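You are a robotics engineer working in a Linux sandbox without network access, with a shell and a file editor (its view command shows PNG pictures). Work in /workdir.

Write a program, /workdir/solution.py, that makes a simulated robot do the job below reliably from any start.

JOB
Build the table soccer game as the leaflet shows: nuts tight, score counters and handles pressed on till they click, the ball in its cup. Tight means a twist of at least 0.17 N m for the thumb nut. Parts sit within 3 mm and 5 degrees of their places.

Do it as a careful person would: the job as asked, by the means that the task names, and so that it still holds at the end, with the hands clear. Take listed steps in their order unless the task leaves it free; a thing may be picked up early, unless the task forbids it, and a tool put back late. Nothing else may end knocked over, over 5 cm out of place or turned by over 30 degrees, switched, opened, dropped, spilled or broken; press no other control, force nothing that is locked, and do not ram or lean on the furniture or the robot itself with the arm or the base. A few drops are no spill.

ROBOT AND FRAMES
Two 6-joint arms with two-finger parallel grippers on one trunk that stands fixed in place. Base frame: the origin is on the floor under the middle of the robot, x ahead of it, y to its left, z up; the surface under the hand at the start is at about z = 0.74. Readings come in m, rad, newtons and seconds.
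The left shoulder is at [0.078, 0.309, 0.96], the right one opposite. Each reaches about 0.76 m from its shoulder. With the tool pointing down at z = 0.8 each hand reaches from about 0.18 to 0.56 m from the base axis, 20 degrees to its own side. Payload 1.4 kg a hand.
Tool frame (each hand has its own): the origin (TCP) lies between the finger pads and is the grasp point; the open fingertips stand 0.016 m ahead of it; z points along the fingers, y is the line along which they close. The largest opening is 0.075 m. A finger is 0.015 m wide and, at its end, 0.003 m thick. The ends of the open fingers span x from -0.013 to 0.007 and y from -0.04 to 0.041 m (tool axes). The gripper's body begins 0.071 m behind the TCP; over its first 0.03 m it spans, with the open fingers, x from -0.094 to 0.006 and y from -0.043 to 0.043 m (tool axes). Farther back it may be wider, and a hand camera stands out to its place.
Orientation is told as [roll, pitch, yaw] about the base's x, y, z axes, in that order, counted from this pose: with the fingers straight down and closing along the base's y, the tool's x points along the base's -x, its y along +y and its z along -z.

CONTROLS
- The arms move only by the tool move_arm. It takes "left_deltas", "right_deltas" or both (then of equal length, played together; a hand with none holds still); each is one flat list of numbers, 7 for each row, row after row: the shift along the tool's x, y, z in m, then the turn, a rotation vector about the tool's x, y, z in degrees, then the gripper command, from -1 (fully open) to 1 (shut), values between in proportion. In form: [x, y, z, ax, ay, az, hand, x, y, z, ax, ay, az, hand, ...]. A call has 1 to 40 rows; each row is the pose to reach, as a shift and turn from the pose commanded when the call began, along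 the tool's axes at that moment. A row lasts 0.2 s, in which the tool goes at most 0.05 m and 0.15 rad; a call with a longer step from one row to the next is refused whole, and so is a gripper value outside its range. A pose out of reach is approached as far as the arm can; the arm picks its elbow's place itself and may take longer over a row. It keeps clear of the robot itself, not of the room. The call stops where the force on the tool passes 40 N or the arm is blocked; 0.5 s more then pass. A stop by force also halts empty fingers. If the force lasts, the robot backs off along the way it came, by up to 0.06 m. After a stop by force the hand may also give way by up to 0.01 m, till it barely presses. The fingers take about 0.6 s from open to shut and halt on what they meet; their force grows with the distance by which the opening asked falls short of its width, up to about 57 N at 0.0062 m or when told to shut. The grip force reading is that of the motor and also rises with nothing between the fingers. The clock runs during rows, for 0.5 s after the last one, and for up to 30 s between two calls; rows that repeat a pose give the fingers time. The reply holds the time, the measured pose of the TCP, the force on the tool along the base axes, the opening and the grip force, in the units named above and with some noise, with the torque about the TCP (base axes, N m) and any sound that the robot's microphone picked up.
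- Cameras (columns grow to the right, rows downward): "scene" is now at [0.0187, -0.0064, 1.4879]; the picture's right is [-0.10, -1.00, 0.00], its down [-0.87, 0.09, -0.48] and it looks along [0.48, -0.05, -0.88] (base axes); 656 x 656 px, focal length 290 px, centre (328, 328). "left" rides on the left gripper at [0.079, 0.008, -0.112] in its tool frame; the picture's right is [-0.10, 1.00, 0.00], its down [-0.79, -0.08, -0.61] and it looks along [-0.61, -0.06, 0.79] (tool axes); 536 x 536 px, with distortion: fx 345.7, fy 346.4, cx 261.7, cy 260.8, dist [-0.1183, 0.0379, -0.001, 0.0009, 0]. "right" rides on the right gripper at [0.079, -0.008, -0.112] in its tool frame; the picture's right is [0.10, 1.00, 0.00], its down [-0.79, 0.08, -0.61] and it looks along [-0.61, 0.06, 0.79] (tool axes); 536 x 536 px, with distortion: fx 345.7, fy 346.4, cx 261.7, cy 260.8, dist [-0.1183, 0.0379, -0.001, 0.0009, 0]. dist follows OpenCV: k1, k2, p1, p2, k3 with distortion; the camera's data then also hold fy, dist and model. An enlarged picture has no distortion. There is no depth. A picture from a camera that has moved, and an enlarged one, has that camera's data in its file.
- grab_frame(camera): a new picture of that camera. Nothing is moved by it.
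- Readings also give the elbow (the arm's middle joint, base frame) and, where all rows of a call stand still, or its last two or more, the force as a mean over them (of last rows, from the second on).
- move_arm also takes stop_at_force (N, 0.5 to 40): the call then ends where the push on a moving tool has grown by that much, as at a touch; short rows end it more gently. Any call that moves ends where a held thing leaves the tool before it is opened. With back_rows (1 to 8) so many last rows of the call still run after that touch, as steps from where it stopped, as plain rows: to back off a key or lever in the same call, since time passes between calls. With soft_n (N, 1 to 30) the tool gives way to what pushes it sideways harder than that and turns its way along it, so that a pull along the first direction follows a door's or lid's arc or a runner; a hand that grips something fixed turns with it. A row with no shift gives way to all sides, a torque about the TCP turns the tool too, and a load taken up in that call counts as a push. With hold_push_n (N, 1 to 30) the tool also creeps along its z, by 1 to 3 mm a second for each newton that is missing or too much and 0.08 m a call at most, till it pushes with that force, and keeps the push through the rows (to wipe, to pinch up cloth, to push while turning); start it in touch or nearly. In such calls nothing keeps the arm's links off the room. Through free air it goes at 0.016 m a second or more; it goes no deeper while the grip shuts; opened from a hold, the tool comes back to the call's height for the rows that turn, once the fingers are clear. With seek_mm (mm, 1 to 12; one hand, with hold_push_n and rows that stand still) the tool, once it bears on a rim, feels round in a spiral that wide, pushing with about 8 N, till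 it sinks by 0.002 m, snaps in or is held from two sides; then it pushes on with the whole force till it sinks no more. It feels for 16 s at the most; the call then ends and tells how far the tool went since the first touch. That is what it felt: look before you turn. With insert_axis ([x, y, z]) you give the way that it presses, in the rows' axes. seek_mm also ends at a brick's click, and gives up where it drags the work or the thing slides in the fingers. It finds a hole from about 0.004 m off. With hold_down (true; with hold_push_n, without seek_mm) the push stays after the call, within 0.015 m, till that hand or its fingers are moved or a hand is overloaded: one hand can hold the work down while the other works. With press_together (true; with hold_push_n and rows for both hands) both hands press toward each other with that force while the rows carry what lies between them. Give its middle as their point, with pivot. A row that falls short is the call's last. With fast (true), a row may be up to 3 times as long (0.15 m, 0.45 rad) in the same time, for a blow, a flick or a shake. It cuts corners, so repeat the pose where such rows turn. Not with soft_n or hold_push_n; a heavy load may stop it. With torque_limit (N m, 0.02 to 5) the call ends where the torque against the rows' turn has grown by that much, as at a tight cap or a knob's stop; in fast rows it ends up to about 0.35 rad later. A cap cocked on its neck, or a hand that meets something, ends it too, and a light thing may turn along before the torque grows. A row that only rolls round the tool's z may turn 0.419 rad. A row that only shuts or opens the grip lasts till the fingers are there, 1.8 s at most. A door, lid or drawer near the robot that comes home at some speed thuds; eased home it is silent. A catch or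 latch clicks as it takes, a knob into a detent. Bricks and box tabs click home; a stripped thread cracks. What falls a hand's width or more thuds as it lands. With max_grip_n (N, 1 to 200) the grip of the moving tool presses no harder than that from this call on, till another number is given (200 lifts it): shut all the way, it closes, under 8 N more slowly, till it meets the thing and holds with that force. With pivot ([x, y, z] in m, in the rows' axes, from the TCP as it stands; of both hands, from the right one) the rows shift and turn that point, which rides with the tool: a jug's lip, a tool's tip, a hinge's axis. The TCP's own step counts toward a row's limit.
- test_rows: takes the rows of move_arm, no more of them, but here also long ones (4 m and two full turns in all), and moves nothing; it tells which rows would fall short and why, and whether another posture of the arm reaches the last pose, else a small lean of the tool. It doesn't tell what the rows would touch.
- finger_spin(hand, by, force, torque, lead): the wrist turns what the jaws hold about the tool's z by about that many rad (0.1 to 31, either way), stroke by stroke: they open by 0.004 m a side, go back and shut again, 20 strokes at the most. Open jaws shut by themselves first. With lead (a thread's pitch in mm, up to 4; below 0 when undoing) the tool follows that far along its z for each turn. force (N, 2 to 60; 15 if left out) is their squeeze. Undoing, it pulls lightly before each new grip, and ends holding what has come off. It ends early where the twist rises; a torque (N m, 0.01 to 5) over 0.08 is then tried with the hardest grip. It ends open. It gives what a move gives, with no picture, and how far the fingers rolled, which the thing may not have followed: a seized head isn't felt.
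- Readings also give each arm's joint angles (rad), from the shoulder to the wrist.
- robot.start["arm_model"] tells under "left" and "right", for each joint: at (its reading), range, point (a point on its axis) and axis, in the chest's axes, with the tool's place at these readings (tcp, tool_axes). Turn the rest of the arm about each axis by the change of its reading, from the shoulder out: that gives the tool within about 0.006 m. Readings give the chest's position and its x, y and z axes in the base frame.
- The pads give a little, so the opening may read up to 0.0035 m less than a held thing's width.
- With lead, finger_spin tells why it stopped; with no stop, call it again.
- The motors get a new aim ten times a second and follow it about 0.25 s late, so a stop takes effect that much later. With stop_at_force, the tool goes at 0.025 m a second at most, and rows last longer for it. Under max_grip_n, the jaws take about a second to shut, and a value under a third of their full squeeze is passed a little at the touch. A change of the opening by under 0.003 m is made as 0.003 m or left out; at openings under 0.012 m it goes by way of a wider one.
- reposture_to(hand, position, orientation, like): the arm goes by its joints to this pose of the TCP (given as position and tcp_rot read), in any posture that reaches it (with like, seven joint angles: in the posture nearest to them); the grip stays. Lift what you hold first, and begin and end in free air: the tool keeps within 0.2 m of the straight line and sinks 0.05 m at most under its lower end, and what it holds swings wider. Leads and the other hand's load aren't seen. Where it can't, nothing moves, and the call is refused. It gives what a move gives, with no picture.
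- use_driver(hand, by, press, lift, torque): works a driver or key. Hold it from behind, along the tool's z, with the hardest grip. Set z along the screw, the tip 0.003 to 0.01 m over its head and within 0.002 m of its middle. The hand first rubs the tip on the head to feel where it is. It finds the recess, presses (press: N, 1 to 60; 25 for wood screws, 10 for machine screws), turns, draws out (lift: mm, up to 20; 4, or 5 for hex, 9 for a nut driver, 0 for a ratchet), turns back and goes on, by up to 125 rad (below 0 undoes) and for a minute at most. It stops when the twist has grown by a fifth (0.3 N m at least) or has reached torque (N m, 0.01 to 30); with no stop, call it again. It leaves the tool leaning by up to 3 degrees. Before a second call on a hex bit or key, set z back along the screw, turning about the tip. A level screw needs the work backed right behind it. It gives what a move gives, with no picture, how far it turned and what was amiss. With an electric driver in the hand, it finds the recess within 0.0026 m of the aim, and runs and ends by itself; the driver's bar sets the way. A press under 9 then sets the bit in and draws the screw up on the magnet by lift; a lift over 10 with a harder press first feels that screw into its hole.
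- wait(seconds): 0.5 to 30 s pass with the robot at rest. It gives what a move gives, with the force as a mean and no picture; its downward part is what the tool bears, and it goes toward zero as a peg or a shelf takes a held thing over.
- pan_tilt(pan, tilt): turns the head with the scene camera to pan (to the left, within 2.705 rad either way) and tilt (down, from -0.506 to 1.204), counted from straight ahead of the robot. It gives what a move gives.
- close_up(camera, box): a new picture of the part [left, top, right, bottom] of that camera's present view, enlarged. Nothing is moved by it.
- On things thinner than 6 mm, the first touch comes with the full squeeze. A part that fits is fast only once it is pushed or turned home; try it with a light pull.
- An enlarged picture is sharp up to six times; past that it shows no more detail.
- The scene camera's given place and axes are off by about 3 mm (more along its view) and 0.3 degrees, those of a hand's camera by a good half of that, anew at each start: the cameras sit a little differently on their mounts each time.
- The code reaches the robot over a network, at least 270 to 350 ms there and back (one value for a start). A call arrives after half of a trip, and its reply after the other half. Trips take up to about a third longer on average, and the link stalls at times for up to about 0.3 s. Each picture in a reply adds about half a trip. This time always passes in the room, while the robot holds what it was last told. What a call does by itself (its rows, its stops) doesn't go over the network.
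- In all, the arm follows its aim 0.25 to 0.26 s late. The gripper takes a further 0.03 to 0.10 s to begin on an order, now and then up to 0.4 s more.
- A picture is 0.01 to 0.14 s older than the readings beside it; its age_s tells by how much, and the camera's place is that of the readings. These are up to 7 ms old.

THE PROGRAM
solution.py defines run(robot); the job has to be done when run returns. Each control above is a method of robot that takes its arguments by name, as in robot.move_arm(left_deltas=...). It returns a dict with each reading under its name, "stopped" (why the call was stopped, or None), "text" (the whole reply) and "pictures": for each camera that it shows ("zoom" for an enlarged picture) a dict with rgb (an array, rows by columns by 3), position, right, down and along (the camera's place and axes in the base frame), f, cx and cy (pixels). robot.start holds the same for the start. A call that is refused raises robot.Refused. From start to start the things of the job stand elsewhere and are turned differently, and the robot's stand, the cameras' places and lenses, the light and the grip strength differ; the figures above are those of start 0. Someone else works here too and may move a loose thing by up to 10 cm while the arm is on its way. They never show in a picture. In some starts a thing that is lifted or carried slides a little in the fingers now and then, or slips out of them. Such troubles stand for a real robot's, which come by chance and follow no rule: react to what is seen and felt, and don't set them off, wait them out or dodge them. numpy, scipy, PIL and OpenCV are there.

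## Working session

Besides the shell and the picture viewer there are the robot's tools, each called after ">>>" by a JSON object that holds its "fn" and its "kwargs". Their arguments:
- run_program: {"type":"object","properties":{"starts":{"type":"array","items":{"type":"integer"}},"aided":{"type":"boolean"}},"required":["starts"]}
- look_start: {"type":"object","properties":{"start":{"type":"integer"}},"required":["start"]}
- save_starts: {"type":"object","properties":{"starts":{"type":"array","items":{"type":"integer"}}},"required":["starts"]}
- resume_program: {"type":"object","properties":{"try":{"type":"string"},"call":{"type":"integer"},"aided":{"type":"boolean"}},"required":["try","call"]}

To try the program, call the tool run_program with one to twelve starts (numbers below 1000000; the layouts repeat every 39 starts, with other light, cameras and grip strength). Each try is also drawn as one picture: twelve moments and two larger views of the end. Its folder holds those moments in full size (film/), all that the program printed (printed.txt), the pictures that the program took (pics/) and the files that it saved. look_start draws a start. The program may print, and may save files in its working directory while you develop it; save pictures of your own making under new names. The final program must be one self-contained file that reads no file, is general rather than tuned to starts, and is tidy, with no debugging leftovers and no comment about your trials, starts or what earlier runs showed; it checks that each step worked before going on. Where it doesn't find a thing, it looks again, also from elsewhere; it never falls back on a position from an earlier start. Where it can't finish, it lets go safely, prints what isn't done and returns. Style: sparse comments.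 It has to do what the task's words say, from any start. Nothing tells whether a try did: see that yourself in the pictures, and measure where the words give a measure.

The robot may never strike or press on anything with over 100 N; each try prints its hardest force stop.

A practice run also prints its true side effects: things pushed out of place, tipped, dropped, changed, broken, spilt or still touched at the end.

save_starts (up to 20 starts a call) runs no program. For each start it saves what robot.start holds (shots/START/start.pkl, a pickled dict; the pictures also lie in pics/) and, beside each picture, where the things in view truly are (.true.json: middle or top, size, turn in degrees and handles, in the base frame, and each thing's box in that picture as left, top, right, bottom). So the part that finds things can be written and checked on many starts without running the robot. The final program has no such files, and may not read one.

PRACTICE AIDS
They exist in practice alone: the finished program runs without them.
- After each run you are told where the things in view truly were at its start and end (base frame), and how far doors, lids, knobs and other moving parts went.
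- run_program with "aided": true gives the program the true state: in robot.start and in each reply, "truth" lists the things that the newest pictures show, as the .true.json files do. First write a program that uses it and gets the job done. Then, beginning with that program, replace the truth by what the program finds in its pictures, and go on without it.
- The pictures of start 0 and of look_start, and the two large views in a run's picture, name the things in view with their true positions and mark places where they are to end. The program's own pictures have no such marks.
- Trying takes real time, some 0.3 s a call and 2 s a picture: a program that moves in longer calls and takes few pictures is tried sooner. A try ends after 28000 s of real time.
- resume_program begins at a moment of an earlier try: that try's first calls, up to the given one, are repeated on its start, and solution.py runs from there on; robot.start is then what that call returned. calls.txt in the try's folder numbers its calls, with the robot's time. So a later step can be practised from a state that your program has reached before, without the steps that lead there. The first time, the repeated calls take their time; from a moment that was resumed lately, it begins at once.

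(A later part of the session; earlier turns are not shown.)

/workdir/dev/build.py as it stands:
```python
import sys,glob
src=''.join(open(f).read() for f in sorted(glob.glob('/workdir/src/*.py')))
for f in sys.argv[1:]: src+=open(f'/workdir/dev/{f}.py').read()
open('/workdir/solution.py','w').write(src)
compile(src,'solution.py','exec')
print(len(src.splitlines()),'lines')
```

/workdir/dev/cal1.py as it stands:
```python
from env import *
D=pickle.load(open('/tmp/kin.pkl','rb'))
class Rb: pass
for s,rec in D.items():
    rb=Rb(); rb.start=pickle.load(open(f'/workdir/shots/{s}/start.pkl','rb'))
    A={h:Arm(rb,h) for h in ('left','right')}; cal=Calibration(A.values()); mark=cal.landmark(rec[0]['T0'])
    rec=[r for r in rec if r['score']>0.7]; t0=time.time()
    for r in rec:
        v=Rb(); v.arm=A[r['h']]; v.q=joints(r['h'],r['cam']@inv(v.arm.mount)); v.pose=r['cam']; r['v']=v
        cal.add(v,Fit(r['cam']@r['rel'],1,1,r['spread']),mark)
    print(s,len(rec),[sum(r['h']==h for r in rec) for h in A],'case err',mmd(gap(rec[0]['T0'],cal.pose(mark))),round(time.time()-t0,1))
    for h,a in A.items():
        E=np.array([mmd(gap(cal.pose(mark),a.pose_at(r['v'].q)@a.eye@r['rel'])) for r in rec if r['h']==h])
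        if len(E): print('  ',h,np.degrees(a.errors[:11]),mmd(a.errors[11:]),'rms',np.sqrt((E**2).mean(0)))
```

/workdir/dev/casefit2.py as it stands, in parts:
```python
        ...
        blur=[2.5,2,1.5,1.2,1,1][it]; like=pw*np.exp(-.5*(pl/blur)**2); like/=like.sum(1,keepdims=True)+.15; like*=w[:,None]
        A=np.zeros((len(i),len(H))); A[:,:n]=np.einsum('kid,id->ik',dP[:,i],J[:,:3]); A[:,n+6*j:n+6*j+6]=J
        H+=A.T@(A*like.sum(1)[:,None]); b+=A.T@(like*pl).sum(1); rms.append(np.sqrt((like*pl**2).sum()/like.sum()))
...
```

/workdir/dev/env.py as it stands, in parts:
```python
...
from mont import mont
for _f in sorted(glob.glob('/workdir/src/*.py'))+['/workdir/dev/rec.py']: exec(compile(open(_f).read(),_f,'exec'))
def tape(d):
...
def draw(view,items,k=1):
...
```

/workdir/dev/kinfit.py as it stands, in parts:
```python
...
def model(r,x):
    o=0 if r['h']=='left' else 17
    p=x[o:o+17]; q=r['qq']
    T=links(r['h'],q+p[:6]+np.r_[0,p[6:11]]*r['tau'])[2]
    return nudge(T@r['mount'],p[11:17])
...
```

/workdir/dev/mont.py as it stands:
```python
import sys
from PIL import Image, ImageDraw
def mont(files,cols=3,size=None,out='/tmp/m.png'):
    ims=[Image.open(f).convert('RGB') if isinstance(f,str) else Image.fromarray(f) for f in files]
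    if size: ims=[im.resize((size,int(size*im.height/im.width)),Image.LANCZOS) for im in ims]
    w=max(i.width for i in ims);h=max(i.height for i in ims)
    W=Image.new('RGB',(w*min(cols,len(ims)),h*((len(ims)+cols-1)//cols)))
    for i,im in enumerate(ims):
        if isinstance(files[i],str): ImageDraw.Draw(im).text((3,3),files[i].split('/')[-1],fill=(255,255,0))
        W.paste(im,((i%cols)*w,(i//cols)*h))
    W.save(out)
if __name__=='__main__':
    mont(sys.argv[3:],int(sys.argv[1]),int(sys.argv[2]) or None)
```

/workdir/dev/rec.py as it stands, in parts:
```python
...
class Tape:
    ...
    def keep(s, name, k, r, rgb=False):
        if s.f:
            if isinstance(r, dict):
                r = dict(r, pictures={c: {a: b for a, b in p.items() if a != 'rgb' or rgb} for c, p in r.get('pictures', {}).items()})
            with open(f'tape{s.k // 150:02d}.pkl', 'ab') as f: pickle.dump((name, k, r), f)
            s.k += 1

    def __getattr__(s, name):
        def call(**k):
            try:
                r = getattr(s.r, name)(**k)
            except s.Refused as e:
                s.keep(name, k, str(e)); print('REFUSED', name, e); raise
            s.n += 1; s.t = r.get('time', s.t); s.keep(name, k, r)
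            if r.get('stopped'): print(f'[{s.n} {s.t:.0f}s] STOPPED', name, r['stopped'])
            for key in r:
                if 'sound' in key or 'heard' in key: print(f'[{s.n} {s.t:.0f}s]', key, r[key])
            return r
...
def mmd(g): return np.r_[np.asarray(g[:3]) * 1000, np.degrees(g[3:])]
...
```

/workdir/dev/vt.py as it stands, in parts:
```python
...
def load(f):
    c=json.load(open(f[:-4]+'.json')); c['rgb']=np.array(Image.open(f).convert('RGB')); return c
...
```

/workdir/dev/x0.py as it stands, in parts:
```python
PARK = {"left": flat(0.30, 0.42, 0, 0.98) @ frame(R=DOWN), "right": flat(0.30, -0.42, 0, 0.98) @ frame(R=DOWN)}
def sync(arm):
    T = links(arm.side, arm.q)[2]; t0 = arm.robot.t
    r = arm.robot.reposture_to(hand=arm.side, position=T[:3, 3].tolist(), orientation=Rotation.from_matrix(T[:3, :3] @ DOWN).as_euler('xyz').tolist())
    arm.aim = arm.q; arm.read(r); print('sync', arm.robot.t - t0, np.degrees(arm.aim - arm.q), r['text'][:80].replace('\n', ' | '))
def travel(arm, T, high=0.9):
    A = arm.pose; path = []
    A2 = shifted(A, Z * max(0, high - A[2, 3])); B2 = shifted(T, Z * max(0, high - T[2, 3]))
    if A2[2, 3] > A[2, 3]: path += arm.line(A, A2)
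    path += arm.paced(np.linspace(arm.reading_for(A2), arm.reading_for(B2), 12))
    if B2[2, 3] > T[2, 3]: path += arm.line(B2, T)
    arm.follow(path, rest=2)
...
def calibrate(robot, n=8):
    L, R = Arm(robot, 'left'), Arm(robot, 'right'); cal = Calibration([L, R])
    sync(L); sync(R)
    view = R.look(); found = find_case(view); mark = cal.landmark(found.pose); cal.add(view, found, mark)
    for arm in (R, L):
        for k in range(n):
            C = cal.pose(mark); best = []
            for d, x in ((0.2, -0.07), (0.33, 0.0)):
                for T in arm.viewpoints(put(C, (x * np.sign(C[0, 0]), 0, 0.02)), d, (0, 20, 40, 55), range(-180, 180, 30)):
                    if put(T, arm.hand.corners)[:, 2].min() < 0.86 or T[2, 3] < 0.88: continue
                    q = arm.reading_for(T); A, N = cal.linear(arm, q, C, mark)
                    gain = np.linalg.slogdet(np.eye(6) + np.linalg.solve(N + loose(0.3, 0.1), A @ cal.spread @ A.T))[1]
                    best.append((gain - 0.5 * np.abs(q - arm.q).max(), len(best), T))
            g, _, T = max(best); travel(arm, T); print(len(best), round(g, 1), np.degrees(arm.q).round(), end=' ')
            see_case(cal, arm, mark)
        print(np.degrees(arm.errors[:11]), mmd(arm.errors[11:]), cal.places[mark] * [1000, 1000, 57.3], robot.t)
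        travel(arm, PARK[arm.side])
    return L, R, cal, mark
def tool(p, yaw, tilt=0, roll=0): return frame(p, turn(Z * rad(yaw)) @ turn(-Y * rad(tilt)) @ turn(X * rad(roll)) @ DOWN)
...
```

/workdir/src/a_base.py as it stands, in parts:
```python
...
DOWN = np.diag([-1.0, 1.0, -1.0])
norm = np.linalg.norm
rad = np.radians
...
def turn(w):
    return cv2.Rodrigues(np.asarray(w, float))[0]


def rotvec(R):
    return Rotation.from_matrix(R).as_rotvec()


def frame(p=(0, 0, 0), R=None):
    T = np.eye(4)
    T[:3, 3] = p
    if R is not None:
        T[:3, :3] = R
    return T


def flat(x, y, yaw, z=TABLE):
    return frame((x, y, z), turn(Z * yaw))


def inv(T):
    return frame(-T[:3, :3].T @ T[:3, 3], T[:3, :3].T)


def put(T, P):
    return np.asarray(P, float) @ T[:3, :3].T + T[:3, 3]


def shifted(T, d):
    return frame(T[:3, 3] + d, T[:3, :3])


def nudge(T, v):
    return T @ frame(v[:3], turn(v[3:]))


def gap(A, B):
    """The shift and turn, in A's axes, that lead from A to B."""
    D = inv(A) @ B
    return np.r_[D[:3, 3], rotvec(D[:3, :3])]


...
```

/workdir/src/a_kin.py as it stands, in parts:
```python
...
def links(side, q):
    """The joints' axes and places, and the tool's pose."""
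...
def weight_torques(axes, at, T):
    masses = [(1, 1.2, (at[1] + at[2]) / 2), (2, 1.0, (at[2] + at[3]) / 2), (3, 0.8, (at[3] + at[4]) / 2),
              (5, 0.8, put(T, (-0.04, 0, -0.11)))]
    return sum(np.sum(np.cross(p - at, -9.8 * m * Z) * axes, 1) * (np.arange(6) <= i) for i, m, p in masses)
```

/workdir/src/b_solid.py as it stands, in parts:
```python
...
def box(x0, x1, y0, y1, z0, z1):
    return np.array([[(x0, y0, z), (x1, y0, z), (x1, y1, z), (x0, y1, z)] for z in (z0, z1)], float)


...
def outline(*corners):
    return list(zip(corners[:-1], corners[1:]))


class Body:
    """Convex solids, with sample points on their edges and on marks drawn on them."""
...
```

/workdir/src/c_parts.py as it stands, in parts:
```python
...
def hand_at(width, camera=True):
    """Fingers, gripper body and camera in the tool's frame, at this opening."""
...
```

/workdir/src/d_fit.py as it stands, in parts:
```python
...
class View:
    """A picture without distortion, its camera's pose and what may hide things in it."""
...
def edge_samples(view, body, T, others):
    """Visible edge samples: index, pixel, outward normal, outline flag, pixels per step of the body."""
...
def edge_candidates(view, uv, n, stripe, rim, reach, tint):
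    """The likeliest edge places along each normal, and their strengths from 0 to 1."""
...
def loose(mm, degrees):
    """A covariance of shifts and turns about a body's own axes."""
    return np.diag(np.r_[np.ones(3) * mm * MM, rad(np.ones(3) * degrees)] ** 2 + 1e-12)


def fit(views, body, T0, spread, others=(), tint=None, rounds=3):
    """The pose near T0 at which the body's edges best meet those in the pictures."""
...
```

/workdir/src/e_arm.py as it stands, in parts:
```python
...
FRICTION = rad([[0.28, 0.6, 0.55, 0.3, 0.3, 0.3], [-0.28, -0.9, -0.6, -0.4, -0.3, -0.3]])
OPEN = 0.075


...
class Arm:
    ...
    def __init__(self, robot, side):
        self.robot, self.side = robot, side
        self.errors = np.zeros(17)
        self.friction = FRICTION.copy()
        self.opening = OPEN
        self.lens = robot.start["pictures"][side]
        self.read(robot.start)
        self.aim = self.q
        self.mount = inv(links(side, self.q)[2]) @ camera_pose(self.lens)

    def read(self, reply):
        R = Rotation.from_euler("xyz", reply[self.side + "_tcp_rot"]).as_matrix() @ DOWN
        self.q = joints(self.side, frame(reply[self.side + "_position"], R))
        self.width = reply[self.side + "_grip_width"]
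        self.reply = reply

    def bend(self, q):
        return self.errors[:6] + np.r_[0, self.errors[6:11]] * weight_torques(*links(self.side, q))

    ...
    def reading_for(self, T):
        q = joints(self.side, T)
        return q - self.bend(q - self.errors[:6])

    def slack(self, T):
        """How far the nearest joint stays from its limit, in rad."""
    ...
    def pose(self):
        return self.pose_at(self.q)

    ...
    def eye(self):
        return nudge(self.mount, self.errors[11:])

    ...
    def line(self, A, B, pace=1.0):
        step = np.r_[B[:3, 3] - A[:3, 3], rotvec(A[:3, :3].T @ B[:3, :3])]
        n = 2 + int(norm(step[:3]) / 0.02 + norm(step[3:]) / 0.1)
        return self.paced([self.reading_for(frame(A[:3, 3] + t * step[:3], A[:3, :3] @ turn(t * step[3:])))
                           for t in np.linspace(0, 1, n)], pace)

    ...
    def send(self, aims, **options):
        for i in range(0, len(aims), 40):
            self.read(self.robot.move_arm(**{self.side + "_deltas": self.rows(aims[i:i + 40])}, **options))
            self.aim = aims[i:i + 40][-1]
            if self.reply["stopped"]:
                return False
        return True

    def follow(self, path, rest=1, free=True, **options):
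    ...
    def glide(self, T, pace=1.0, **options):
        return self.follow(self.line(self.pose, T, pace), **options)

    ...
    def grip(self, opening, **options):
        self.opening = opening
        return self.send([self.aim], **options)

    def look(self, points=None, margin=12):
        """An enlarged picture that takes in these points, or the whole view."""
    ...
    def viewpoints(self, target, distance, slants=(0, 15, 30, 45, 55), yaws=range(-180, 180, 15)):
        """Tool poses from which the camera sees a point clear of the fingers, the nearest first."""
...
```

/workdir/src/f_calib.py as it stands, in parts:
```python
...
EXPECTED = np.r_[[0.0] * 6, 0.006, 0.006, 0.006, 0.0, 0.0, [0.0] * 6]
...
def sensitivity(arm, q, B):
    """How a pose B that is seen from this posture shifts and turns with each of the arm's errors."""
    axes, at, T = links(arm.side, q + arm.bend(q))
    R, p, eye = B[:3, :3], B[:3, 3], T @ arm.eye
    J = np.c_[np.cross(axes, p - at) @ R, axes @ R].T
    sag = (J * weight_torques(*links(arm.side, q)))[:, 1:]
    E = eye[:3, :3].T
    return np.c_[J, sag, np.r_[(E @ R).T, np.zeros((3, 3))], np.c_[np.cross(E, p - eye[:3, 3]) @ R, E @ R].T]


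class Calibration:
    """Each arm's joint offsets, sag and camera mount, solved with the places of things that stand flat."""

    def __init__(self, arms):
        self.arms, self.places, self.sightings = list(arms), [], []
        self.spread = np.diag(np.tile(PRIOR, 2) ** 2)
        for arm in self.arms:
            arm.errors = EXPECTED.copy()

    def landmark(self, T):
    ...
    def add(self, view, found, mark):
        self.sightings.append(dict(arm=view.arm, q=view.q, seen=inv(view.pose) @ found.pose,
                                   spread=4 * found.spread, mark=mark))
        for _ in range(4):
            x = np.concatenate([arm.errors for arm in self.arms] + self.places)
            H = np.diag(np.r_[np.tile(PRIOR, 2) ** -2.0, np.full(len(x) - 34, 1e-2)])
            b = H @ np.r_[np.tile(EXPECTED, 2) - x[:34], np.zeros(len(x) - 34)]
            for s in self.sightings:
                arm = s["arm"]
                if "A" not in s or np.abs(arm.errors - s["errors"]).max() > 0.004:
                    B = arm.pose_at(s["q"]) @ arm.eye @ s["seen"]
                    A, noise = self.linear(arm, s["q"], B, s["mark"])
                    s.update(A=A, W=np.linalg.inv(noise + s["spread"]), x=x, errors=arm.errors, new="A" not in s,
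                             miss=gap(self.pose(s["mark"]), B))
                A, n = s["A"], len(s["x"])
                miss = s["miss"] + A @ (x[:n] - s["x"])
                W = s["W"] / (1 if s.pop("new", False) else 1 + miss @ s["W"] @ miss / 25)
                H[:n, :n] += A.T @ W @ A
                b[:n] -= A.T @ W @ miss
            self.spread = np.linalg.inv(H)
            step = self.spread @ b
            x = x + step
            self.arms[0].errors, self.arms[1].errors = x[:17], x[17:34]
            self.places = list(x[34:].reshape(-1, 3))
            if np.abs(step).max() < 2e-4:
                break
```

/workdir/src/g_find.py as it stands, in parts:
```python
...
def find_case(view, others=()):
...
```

```bash
cd /workdir && python3 - <<'E'
p='/workdir/src/e_arm.py'; s=open(p).read()
s=s.replace("OPEN = 0.075\n","SAG = rad([0, 0.05, 0.05, 0.38, 0.38, 0.38])\nOPEN = 0.075\n")
s=s.replace("np.zeros(17)","np.zeros(12)").replace("self.errors[:6] + np.r_[0, self.errors[6:11]] * weight_torques","self.errors[:6] + SAG * weight_torques").replace("self.errors[11:]","self.errors[6:]")
s=s.replace("        self.aim = self.q\n        self.mount","        self.aim, self.exact = self.q, False\n        self.mount")
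s=s.replace('''            if self.reply["stopped"]:
                return False
        return True
''','''            if self.reply["stopped"] or "out of reach" in self.reply["text"]:
                self.aim, self.exact = self.q, False
                return False
        return True

    def anchor(self):
        """Makes the commanded pose known again after a move that was cut short."""
        T = links(self.side, self.q)[2]
        try:
            reply = self.robot.reposture_to(
                hand=self.side, position=T[:3, 3].tolist(), like=self.reply[self.side + "_joint angles"],
                orientation=Rotation.from_matrix(T[:3, :3] @ DOWN).as_euler("xyz").tolist())
        except self.robot.Refused:
            return
        self.aim, self.exact = self.q, True
        self.read(reply)
''')
open(p,'w').write(s)
p='/workdir/src/f_calib.py'; s=open(p).read()
a=s.index('PRIOR ='); b=s.index('PLAY')
s=s[:a]+"PRIOR = np.r_[rad([0.8, 0.9, 1.2, 2.8, 2.8, 2.8]), 0.0015, 0.0015, 0.003, rad([0.2] * 3)]\n"+s[b:]
s=s.replace("    sag = (J * weight_torques(*links(arm.side, q)))[:, 1:]\n","").replace("np.c_[J, sag, ","np.c_[J, ")
s=s.replace("        for arm in self.arms:\n            arm.errors = EXPECTED.copy()\n","")
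s=s.replace("np.r_[np.tile(EXPECTED, 2) - x[:34], np.zeros(len(x) - 34)]","np.r_[-x[:34], np.zeros(len(x) - 34)]")
s=s.replace("34","24").replace("36 +","26 +").replace("17","12").replace("joint offsets, sag and camera mount","joint offsets and camera mount")
open(p,'w').write(s)
p='/workdir/dev/x0.py'; s=open(p).read()
a=s.index('def sync'); b=s.index('def travel'); s=s[:a]+"def sync(arm): arm.anchor()\n"+s[b:]
s=s.replace("    A = arm.pose; path = []","    if not arm.exact and arm.pose[2, 3] > 0.86: arm.anchor()\n    A = arm.pose; path = []")
s=s.replace("    sync(L); sync(R)\n","    travel(L, PARK['left']); sync(R)\n")
s=s.replace("        for k in range(n):\n","        done = []\n        for k in range(n):\n").replace("((0.2, -0.07), (0.33, 0.0))","((0.25, -0.08), (0.3, 0.04), (0.38, 0.0), (0.45, 0))")
s=s.replace("best.append((gain - 0.5 * np.abs(q - arm.q).max(), len(best), T))","if all(np.abs(q - p).max() > 0.35 for p in done): best.append((gain - 0.5 * np.abs(q - arm.q).max(), len(best), T))")
s=s.replace("g, _, T = max(best); travel(arm, T);","g, _, T = max(best); travel(arm, T); done.append(arm.q);")
s=s.replace("np.degrees(arm.errors[:11]), mmd(arm.errors[11:])","np.degrees(arm.errors[:6]), mmd(arm.errors[6:])")
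open(p,'w').write(s)
p='/workdir/dev/rec.py'; s=open(p).read()
s=s.replace("            for key in r:","            if 'out of reach' in r.get('text', ''): print(f'[{s.n}]', [l for l in r['text'].split('\\n') if 'out of reach' in l])\n            for key in r:")
open(p,'w').write(s)
E
sed -i 's/a.errors\[:11\]/a.errors[:6]/; s/a.errors\[11:\]/a.errors[6:]/' dev/cal1.py; (cd dev; python3 cal1.py)
cat > dev/x1.py <<'E'
def run(robot):
    robot = Tape(robot)
    L, R, cal, mark = calibrate(robot, 7)
    def shots(arm, P, size, tag, d=0.17, n=5, slants=(10, 30, 45)):
        done = []
        for k in range(n):
            V = [T for T in arm.viewpoints(np.array(P), d, slants, range(-180, 180, 30)) if put(T, arm.hand.corners)[:, 2].min() > P[2] + 0.025]
            if not V: return
            T = max(V, key=lambda T: min([norm(rotvec(T[:3, :3].T @ U[:3, :3])) + 3 * abs(T[2, 2] - U[2, 2]) for U in done] + [1.2]) - 0.1 * norm(arm.reading_for(T) - arm.q))
            done.append(T); travel(arm, T, 0.86); keep(arm.look(np.array(P) + size * np.r_[np.eye(3), -np.eye(3)] * [1, 1, .5]), f'{tag}{k}')
    shots(L, (0.396, 0.435, 0.78), 0.17, 'rack', 0.27, 6)
    shots(L, (0.39, 0.39, 0.785), 0.07, 'rod', 0.16, 5)
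    shots(L, (0.329, 0.24, 0.746), 0.02, 'nut', 0.16, 3)
    shots(L, (0.347, 0.062, 0.75), 0.045, 'handle', 0.16, 4)
    travel(L, PARK['left'])
    shots(R, (0.309, -0.321, 0.76), 0.05, 'goal', 0.17, 7)
    shots(R, (0.432, -0.43, 0.746), 0.16, 'rail', 0.27, 3)
    shots(R, (0.505, -0.326, 0.751), 0.02, 'ball', 0.16, 2)
    C = cal.pose(mark)
    shots(R, put(C, (-0.15, 0, 0.04)), 0.06, 'mouth', 0.17, 4)
    shots(R, put(C, (-0.13, 0.07, 0.06)), 0.04, 'stud', 0.15, 4)
    s = np.sign(C[0, 0])
    T = C @ tool((-0.144 * s, 0.064, 0.046), 90)
    if R.slack(T) < 0.05: T = T @ frame(R=turn(Z * np.pi))
    R.opening = 0.03; travel(R, shifted(T, Z * 0.04)); R.glide(T, 0.4); R.grip(0); print('width', R.width)
    for k in range(1, 8):
        R.follow(R.line(R.pose, shifted(T, np.array([-0.012, 0.003, 0]) * k), 0.2), free=False)
        print(mmd(gap(T, R.pose)), R.reply['right_contact_force'], np.degrees(R.aim - R.q))
    R.follow([R.q], free=False); R.grip(0.03); R.glide(shifted(R.pose, Z * 0.12)); R.grip(0.075)
    travel(R, tool((0.33, -0.2, 1.0), 0)); f = find_case(R.look()); print(mmd(gap(C, f.pose)))
    travel(R, PARK['right'])
E
python3 dev/build.py rec x0 x1
```

```text
1 60 [28, 32] case err [  3.83 -24.59   0.     0.     0.    -2.61] 0.6
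   left [-2.9   0.07 -0.94 -4.22  1.12  1.13] [-1.31 -1.19  2.21 -0.03  0.13  0.15] rms [3.97 5.98 7.73 0.76 0.59 0.14]
   right [-2.87 -0.    0.31  0.9  -0.54  5.2 ] [-1.26  0.14  4.07  0.14 -0.08 -0.03] rms [0.94 1.13 1.02 0.14 0.11 0.14]
2 52 [20, 32] case err [-0.53  9.15  0.    0.    0.    0.82] 0.3
   left [ 1.08  0.31  0.04  2.73  1.09 -0.97] [ 1.18  0.25 -0.47  0.08  0.12  0.04] rms [1.4  1.47 1.76 0.11 0.08 0.15]
   right [ 0.45 -0.48  0.67 -0.85  1.25 -2.11] [-0.2  -0.06  1.7   0.29  0.05  0.06] rms [1.07 0.98 0.69 0.15 0.16 0.13]
3 62 [30, 32] case err [  7.4  -10.8    0.     0.     0.    -1.64] 0.3
   left [-0.5  -0.6   0.03 -3.38 -2.44 -1.88] [ 0.45 -1.17 -1.13  0.09  0.02  0.  ] rms [0.82 1.09 0.76 0.08 0.07 0.13]
   right [-1.68 -0.57  0.6  -0.94  0.25 -0.56] [ 1.59 -0.55 -0.09  0.25 -0.07 -0.12] rms [0.65 1.13 0.6  0.11 0.09 0.12]
4 64 [32, 32] case err [11.25  2.12  0.    0.    0.    0.33] 0.4
   left [-0.22 -0.19 -0.16 -1.58  2.26  1.85] [ 0.56  1.62 -1.16  0.06  0.03 -0.02] rms [1.13 0.91 0.98 0.1  0.1  0.13]
   right [ 0.2  -0.81  0.87 -3.91  1.11  5.13] [ 0.78 -0.03  4.55  0.16  0.   -0.07] rms [0.84 0.93 0.56 0.15 0.09 0.13]
797 lines
```

>>> {"fn": "run_program", "kwargs": {"starts": [5]}}

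```text
start 5: the program ran to its end; ended at 332 s after 128 calls; force stops 0; side effects: none; picture: runs/012_start5/film.png
truly, at the start (base frame, m): soccer game case middle [0.462, -0.141, 0.781], turned -92.0 degrees; red defense rod middle [0.402, 0.457, 0.776], turned -82.0 degrees; blue attack rod middle [0.39, 0.368, 0.776], turned -92.0 degrees; red attack rod middle [0.407, 0.502, 0.776], turned -92.0 degrees; blue defense rod middle [0.396, 0.412, 0.776], turned -82.0 degrees; goal middle [0.309, -0.321, 0.76], turned -96.0 degrees; side rail middle [0.628, 0.219, 0.746], turned -93.0 degrees; goal middle [0.366, -0.296, 0.76], turned -92.0 degrees; side rail middle [0.432, -0.43, 0.746], turned 101.0 degrees; small ball middle [0.505, -0.326, 0.751], turned -94.0 degrees; rod handle middle [0.258, 0.059, 0.75], turned 160.0 degrees; thumb nut middle [0.329, 0.24, 0.746], turned -158.0 degrees; rod handle middle [0.347, 0.062, 0.75], turned 23.0 degrees; thumb nut middle [0.662, 0.082, 0.746], turned -108.0 degrees; rod handle middle [0.417, 0.128, 0.75], turned 174.0 degrees; thumb nut middle [0.409, 0.204, 0.746], turned 10.0 degrees
truly, at the end (base frame, m): soccer game case middle [0.434, -0.096, 0.786], turned -79.0 degrees; red defense rod middle [0.402, 0.457, 0.776], turned -82.0 degrees; blue attack rod middle [0.39, 0.368, 0.776], turned -92.0 degrees; red attack rod middle [0.407, 0.502, 0.776], turned -92.0 degrees; blue defense rod middle [0.396, 0.412, 0.776], turned -82.0 degrees; goal middle [0.309, -0.321, 0.76], turned -96.0 degrees; side rail middle [0.628, 0.219, 0.746], turned -93.0 degrees; goal middle [0.366, -0.296, 0.76], turned -92.0 degrees; side rail middle [0.432, -0.43, 0.746], turned 101.0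 degrees; small ball middle [0.505, -0.326, 0.751], turned -94.0 degrees; rod handle middle [0.258, 0.059, 0.75], turned 160.0 degrees; thumb nut middle [0.329, 0.24, 0.746], turned -158.0 degrees; rod handle middle [0.347, 0.062, 0.75], turned 23.0 degrees; thumb nut middle [0.662, 0.082, 0.746], turned -108.0 degrees; rod handle middle [0.417, 0.128, 0.75], turned 174.0 degrees; thumb nut middle [0.409, 0.204, 0.746], turned 10.0 degrees
38 14.6 [-18.  -7. 112.  64.  33.  75.] right case [ -3.22 -13.85  -4.05  -2.04  -1.35  -0.91] 0.87 591
36 7.6 [ 38.  46.  55.  80. -21.  86.] right case [-3.72  5.53 -2.23  0.4   0.1   0.32] 0.94 923
35 4.6 [ 62. -21. 124.  56. -35. -53.] right case [ 1.35  2.84  4.18  0.74  0.03 -0.16] 0.85 613
33 4.2 [  5.  40.  65.  71.  15. -91.] right case [-1.21 -1.48 -2.15 -0.13  0.4  -0.17] 0.94 1007
31 2.6 [ 43.  25.  95.  45. -38. -66.] right case [-2.58  0.17  0.89  0.09 -0.05  0.01] 0.92 612
28 2.1 [ 11. -43. 135.  49.   8.  18.] right case [ 1.53 -0.34  0.    0.11  0.08 -0.17] 0.85 584
26 1.9 [ 35.  21. 100.  57.  -1.  88.] right case [-2.33  0.99  0.43  0.26  0.09  0.32] 0.94 744
[-0.04 -0.41  0.95  0.58  3.05 -3.03] [ 0.45 -2.65  0.93 -0.17 -0.02 -0.02] [ 455.6  -128.92   -1.26] 42.1
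18 28.8 [-30.  48.  58.  52. -31. -54.] left case [ 0.57 -9.14 -3.38  0.5   1.17 -2.32] 0.87 731
13 9.3 [-60.  58.  40.  61.  31.  53.] left case [1.11 2.56 1.72 1.09 0.23 0.17] 0.93 667
10 4.0 [-65.   5. 103.  42.  20.  29.] left case [ 0.69  0.51 -0.56  0.08  0.12  0.1 ] 0.85 584
8 2.5 [-43.  28.  57.  75.  -7. -16.] left case [ 3.38 -0.31 -0.85 -0.17  0.09  0.29] 0.91 666
7 2.1 [-77.  45.  44.  83.  35.  74.] left case [ 1.37 -3.5   2.15 -0.03  0.05 -0.08] 0.85 612
6 1.6 [-51.  36.  82.  28.  13.  17.] left case [ 0.77  4.41 -1.03  0.17  0.05  0.38] 0.92 673
5 1.6 [-37.  -1. 110.  37. -13. -19.] left case [-0.09  0.8  -1.23  0.08  0.08  0.16] 0.86 566
[-0.67 -0.58  0.17 -1.54  0.32  0.83] [ 0.72 -3.68 -0.03  0.03 -0.19 -0.19] [ 461.99 -145.02   -3.38] 80.4
width 0.0194
[ -1.63   2.02 -10.3    1.07  -0.41   1.97] [4.2, 0.2, 10.6] [ 1.43  1.72  2.22 -1.58  1.07  0.4 ]
[ -0.93  15.57 -10.74   1.01  -0.29   2.49] [5.4, -0.7, 5.5] [ 1.63  0.57  1.45 -1.5   1.12  0.72]
[ -2.12  17.98 -10.52   2.69   0.47   1.6 ] [7.2, -2.2, 10.2] [ 2.07  1.46  2.2  -1.27  2.93 -0.6 ]
[ -5.73  28.36 -11.07   3.47  -0.11   0.63] [7.1, -1.9, 5.6] [ 1.99  0.55  1.5  -0.28  3.29 -1.55]
[ -7.49  32.24 -11.06   5.37   0.49   0.7 ] [8.7, -1.5, 9.7] [ 2.3   1.65  1.92  0.21  5.26 -1.84]
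[-11.15  41.45 -10.78   6.39   0.43   0.56] [7.7, -2.7, 8.0] [ 2.24  1.61  1.87  0.72  6.19 -1.95]
[-13.63  49.86 -11.06   7.07   0.48   0.89] [10.3, -2.6, 9.0] [ 2.55  1.49  2.11  1.29  6.89 -1.96]
[-30.39  46.68   5.6    3.53   0.46  12.88]
```

```bash
cd /workdir && ls runs/012_start5/film runs/012_start5/pics | tail -30; tail -22 runs/012_start5/calls.txt
```

```text
110_zoom.json
110_zoom.png
113_zoom.json
113_zoom.png
115_zoom.json
115_zoom.png
117_zoom.json
117_zoom.png
120_zoom.json
120_zoom.png
122_zoom.json
122_zoom.png
124_zoom.json
124_zoom.png
127_zoom.json
127_zoom.png
129_zoom.json
129_zoom.png
131_zoom.json
131_zoom.png
134_zoom.json
134_zoom.png
136_zoom.json
136_zoom.png
138_zoom.json
138_zoom.png
141_zoom.json
141_zoom.png
159_zoom.json
159_zoom.png
107 280.4 s close_up
108 285.9 s move_arm
109 286.4 s close_up
110 290.0 s move_arm
111 290.4 s close_up
112 297.6 s move_arm
113 299.7 s move_arm
114 300.9 s move_arm
115 303.0 s move_arm
116 305.3 s move_arm
117 307.6 s move_arm
118 310.0 s move_arm
119 312.5 s move_arm
120 315.2 s move_arm
121 317.9 s move_arm
122 319.1 s move_arm
123 320.4 s move_arm
124 322.4 s move_arm
125 323.9 s move_arm
126 328.2 s move_arm
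127 328.5 s close_up
128 331.9 s move_arm
```

View /workdir/runs/012_start5/film.png

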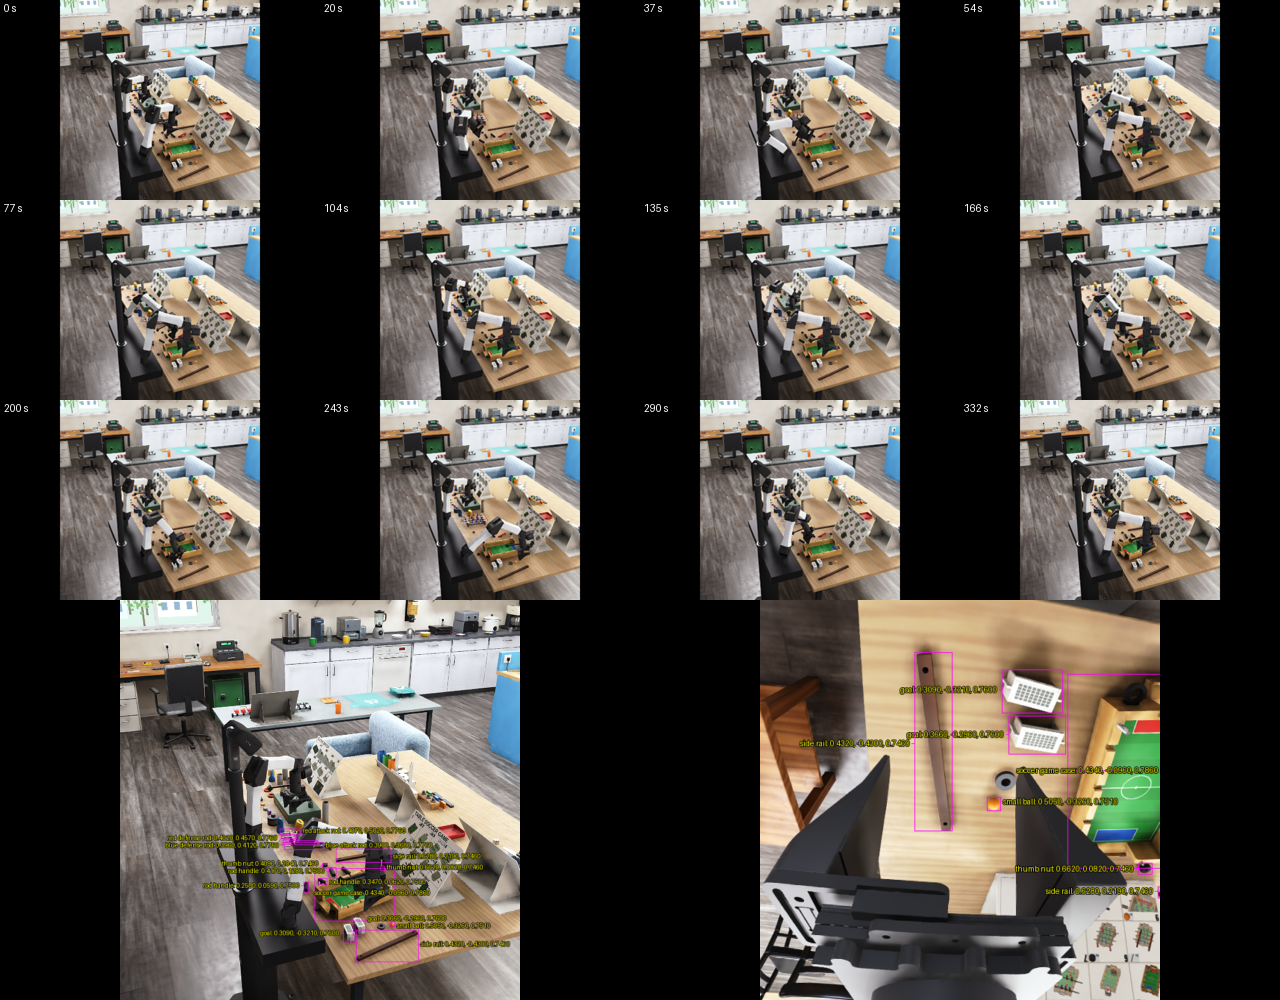

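```bash
cd /workdir && python3 dev/mont.py 3 536 runs/012_start5/pics/159_zoom.png runs/012_start5/pics/141_zoom.png runs/012_start5/pics/138_zoom.png runs/012_start5/pics/131_zoom.png runs/012_start5/pics/129_zoom.png runs/012_start5/pics/127_zoom.png
```

```text
(no output)
```

View /tmp/m.png

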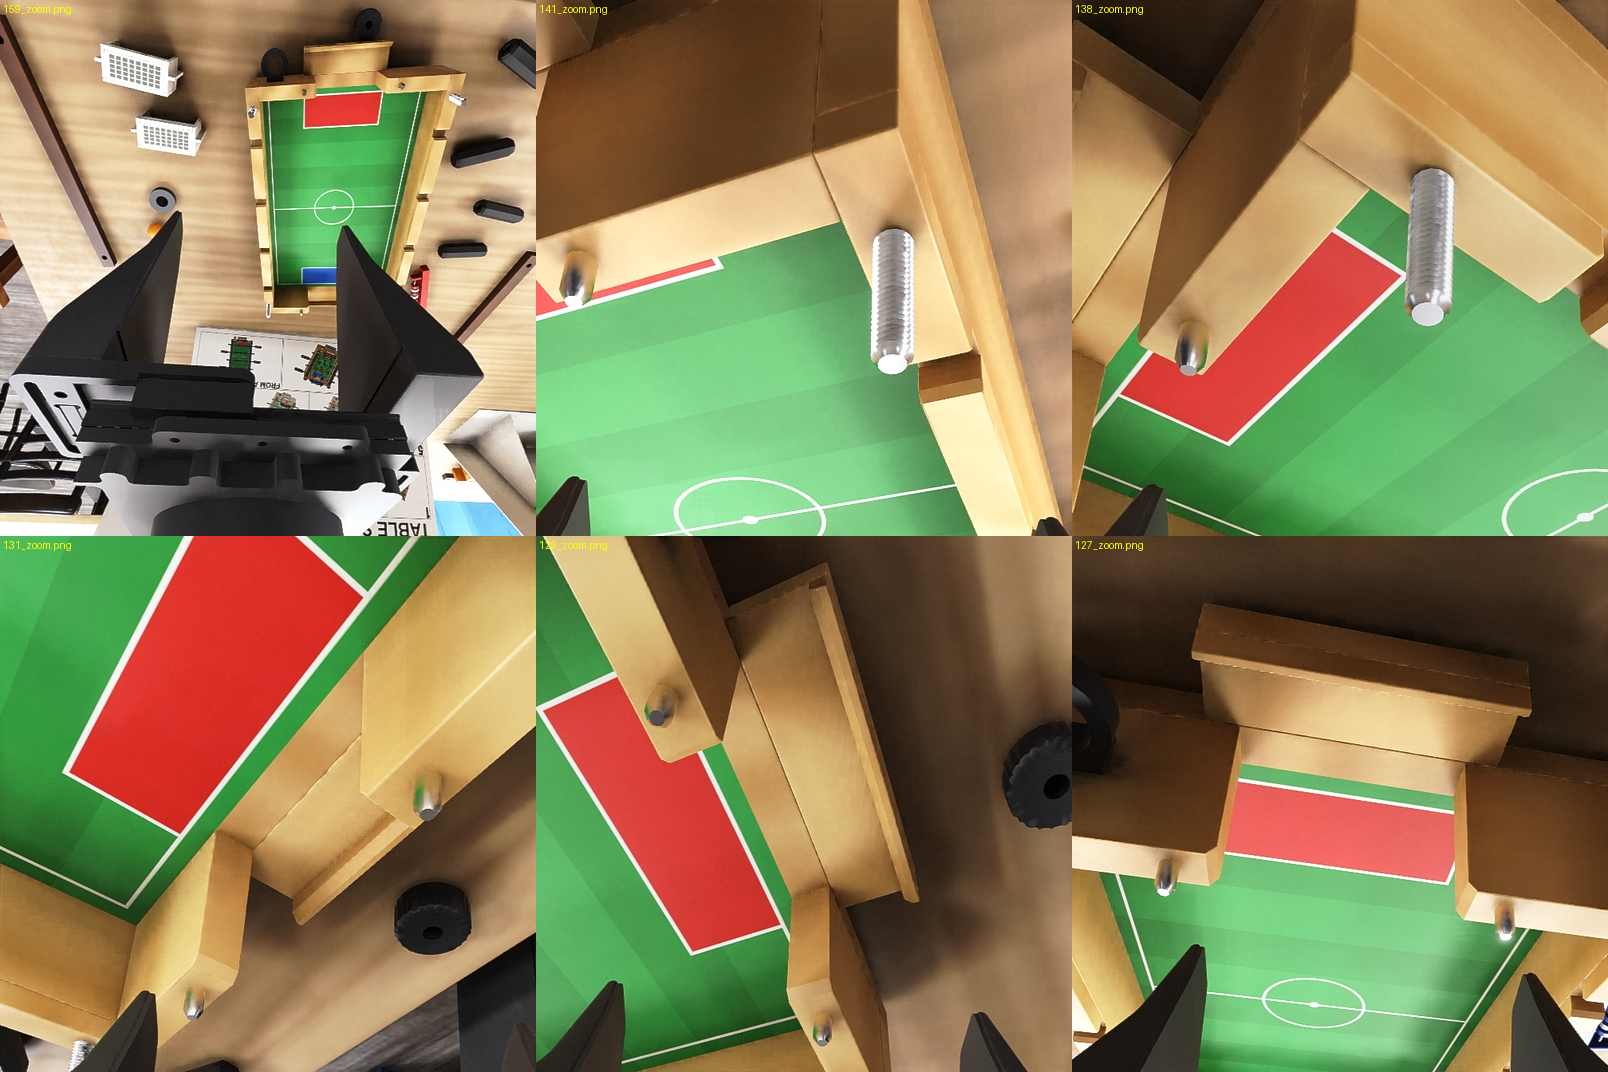

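```bash
cd /workdir && cat > dev/vm.py <<'E'
import sys,pickle,cv2,numpy as np
sys.path.insert(0,'/workdir/dev')
from mont import mont
d=sys.argv[1]; ims=[]
for t in sys.argv[4:]:
    im=pickle.load(open(f'{d}/v_{t}.pkl','rb'))['rgb'].copy(); cv2.putText(im,t,(4,16),0,.6,(255,255,0),1); ims.append(im)
mont(ims,int(sys.argv[2]),int(sys.argv[3]))
E
ls runs/012_start5/ | tr '\n' ' '; python3 dev/vm.py runs/012_start5 4 400 goal0 goal1 goal2 goal3 goal4 goal5 goal6 rack0 rack1 rack2 rod0 rod1
```

```text
calls.txt film film.png pics printed.txt solution.py tape00.pkl v_ball0.pkl v_ball1.pkl v_goal0.pkl v_goal1.pkl v_goal2.pkl v_goal3.pkl v_goal4.pkl v_goal5.pkl v_goal6.pkl v_handle0.pkl v_handle1.pkl v_handle2.pkl v_handle3.pkl v_mouth0.pkl v_mouth1.pkl v_mouth2.pkl v_mouth3.pkl v_nut0.pkl v_nut1.pkl v_nut2.pkl v_rack0.pkl v_rack1.pkl v_rack2.pkl v_rack3.pkl v_rack4.pkl v_rack5.pkl v_rail0.pkl v_rail1.pkl v_rail2.pkl v_rod0.pkl v_rod1.pkl v_rod2.pkl v_rod3.pkl v_rod4.pkl v_stud0.pkl v_stud1.pkl v_stud2.pkl v_stud3.pkl 
```

View /tmp/m.png

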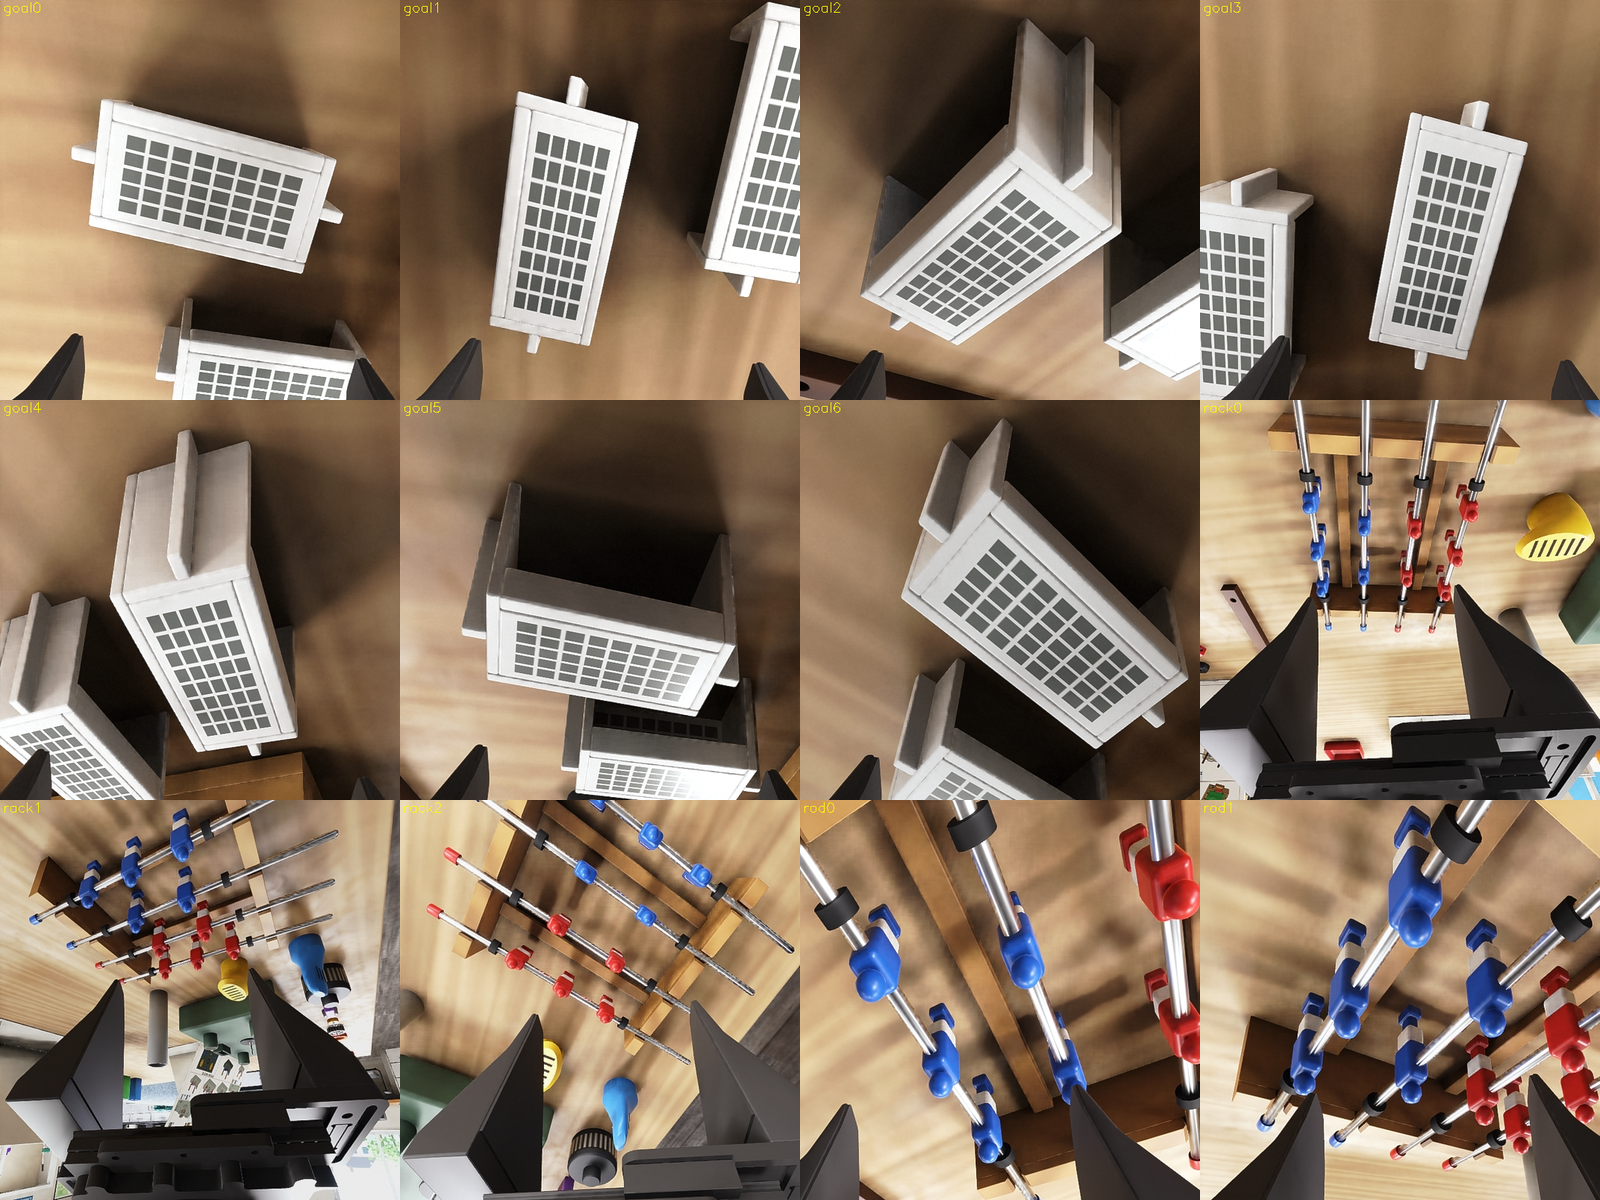

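```bash
cd /workdir && cat > dev/pfit.py <<'E'
from env import *
def vload(d,t):
    p=pickle.load(open(f'/workdir/runs/{d}/v_{t}.pkl','rb')); return View(p,p['pose'],[(hand_at(round(p['width']*1000),False),p['tool'],.003)])
class G(dict):
    __getattr__=dict.__getitem__
def pfit(model,g,views,Ts,fixed=(),blurs=(5,4,3,2.5,2,1.5,1.2,1,1),tint=None,others=(),prior=loose(3,1)):
    g=G(g); keys=[k for k in g if k not in fixed]; n=len(keys); T0=list(Ts); Ts=list(Ts); W=np.linalg.inv(prior)
    for blur in blurs:
        B=model(g); dP=[]
        for k in keys:
            for e in (0.01,-0.01,0.003,-0.003):
                g2=G(g); g2[k]+=e; B2=model(g2)
                if len(B2.p)==len(B.p): break
            dP.append((B2.p-B.p)/e if len(B2.p)==len(B.p) else 0*B.p)
        dP=np.array(dP); H=np.zeros((n+6*len(views),)*2); H[:n,:n]=np.eye(n)*0.3; b=np.zeros(len(H)); rms=[]
        for j,v in enumerate(views):
            sl=slice(n+6*j,n+6*j+6); H[sl,sl]+=W; b[sl]-=W@gap(T0[j],Ts[j])
            i,uv,nr,rim,J,w=edge_samples(v,B,Ts[j],others)
            pl,pw=edge_candidates(v,uv,nr,B.kind[i]==2,rim,int(3*blur+4),tint)
            like=pw*np.exp(-.5*(pl/blur)**2); like/=like.sum(1,keepdims=True)+.15; like*=w[:,None]
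            A=np.zeros((len(i),len(H))); A[:,:n]=np.einsum('kid,id->ik',dP[:,i],J[:,:3]); A[:,sl]=J
            H+=A.T@(A*like.sum(1)[:,None]); b+=A.T@(like*pl).sum(1); rms.append(like.sum()/w.sum())
        x=np.linalg.solve(H,b)
        for k,d in zip(keys,x): g[k]+=d
        Ts=[nudge(T,x[n+6*j:n+6*j+6]) for j,T in enumerate(Ts)]
    print(np.round(rms,2)); print({k:round(float(v),2) for k,v in g.items()})
    for a,T in zip(T0,Ts): print(mmd(gap(a,T)))
    return g,Ts
E
cat > dev/p_goal.py <<'E'
from pfit import *
def goal(g):
    S=[box(g.b,g.d,-g.wi,g.wi,0,g.h),box(-g.d,g.b,-g.wi,g.wi,g.t,g.h),box(-g.d,-g.c,-g.wi,g.wi,g.cz,g.t)]
    for s in (1,-1): S+=[box(-g.d,g.d,*sorted((s*g.wi,s*g.w)),0,g.h),box(g.f0,g.f1,*sorted((s*g.w,s*36)),0,g.fh)]
    M=outline((g.n0,g.ny,g.h+.2),(g.n1,g.ny,g.h+.2),(g.n1,-g.ny,g.h+.2),(g.n0,-g.ny,g.h+.2),(g.n0,g.ny,g.h+.2))
    return Body(S,M,step=2)
g=dict(d=15,b=12,wi=27,w=30,h=40,t=37,c=12,cz=33,f0=-2,f1=1,fh=35,n0=-9.5,n1=9.5,ny=22)
V=[vload('012_start5',f'goal{i}') for i in range(7)]
B=goal(G(g)); Ts=[]
for v in V:
    r=max((fit([v],B,flat(.309,-.321,rad(y)),loose(4,1.5),rounds=4) for y in (-6,)),key=lambda r:r.score); Ts.append(r.pose); print(r.score,mmd(gap(flat(.309,-.321,rad(-6)),r.pose)))
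g,Ts=pfit(goal,g,V,Ts,fixed=('b','t','c'))
mont([draw(v,[(goal(g),T)]) for v,T in zip(V,Ts)][1:],3,536)
E
cd dev && python3 p_goal.py
```

```text
0.24024705442020475 [ 0.66 -1.97 -4.14 -1.09  0.46 -1.44]
0.3913449421681696 [-6.67 -0.34 -8.42  3.63  0.25 -1.76]
0.2844028228469003 [-0.86 -5.31  4.28 -1.66 -1.11 -1.68]
0.29817795572128464 [-2.53  1.18 -4.25  2.92 -3.04 -1.59]
0.3853146726369026 [ 2.86  4.39 -1.73  3.58 -2.5  -0.52]
0.4301478035268348 [-4.01  2.29 -3.33  0.43 -3.39 -0.71]
0.24424351946670367 [ 4.51  3.82 -0.69 -2.29  0.62 -2.52]
[0.22 0.49 0.23 0.38 0.31 0.35 0.24]
{'d': 15.0, 'b': 12.0, 'wi': 26.82, 'w': 29.93, 'h': 40.0, 't': 37.0, 'c': 12.0, 'cz': 33.53, 'f0': -2.0, 'f1': 0.58, 'fh': 35.39, 'n0': -9.31, 'n1': 11.23, 'ny': 22.42}
[-0.13 -0.12  0.49 -0.18  0.07 -0.04]
[-4.03  0.06 -0.58  0.55  3.24 -0.19]
[-1.53  1.15  1.5   0.03  0.6  -0.27]
[-2.17  0.42  0.61  0.8   0.54  0.24]
[ 0.28  0.34 -0.21  0.39 -0.53  0.79]
[-1.31 -0.04 -1.67 -0.27  3.83 -0.21]
[ 0.44  1.7  -1.51  1.5   0.2   0.82]
```

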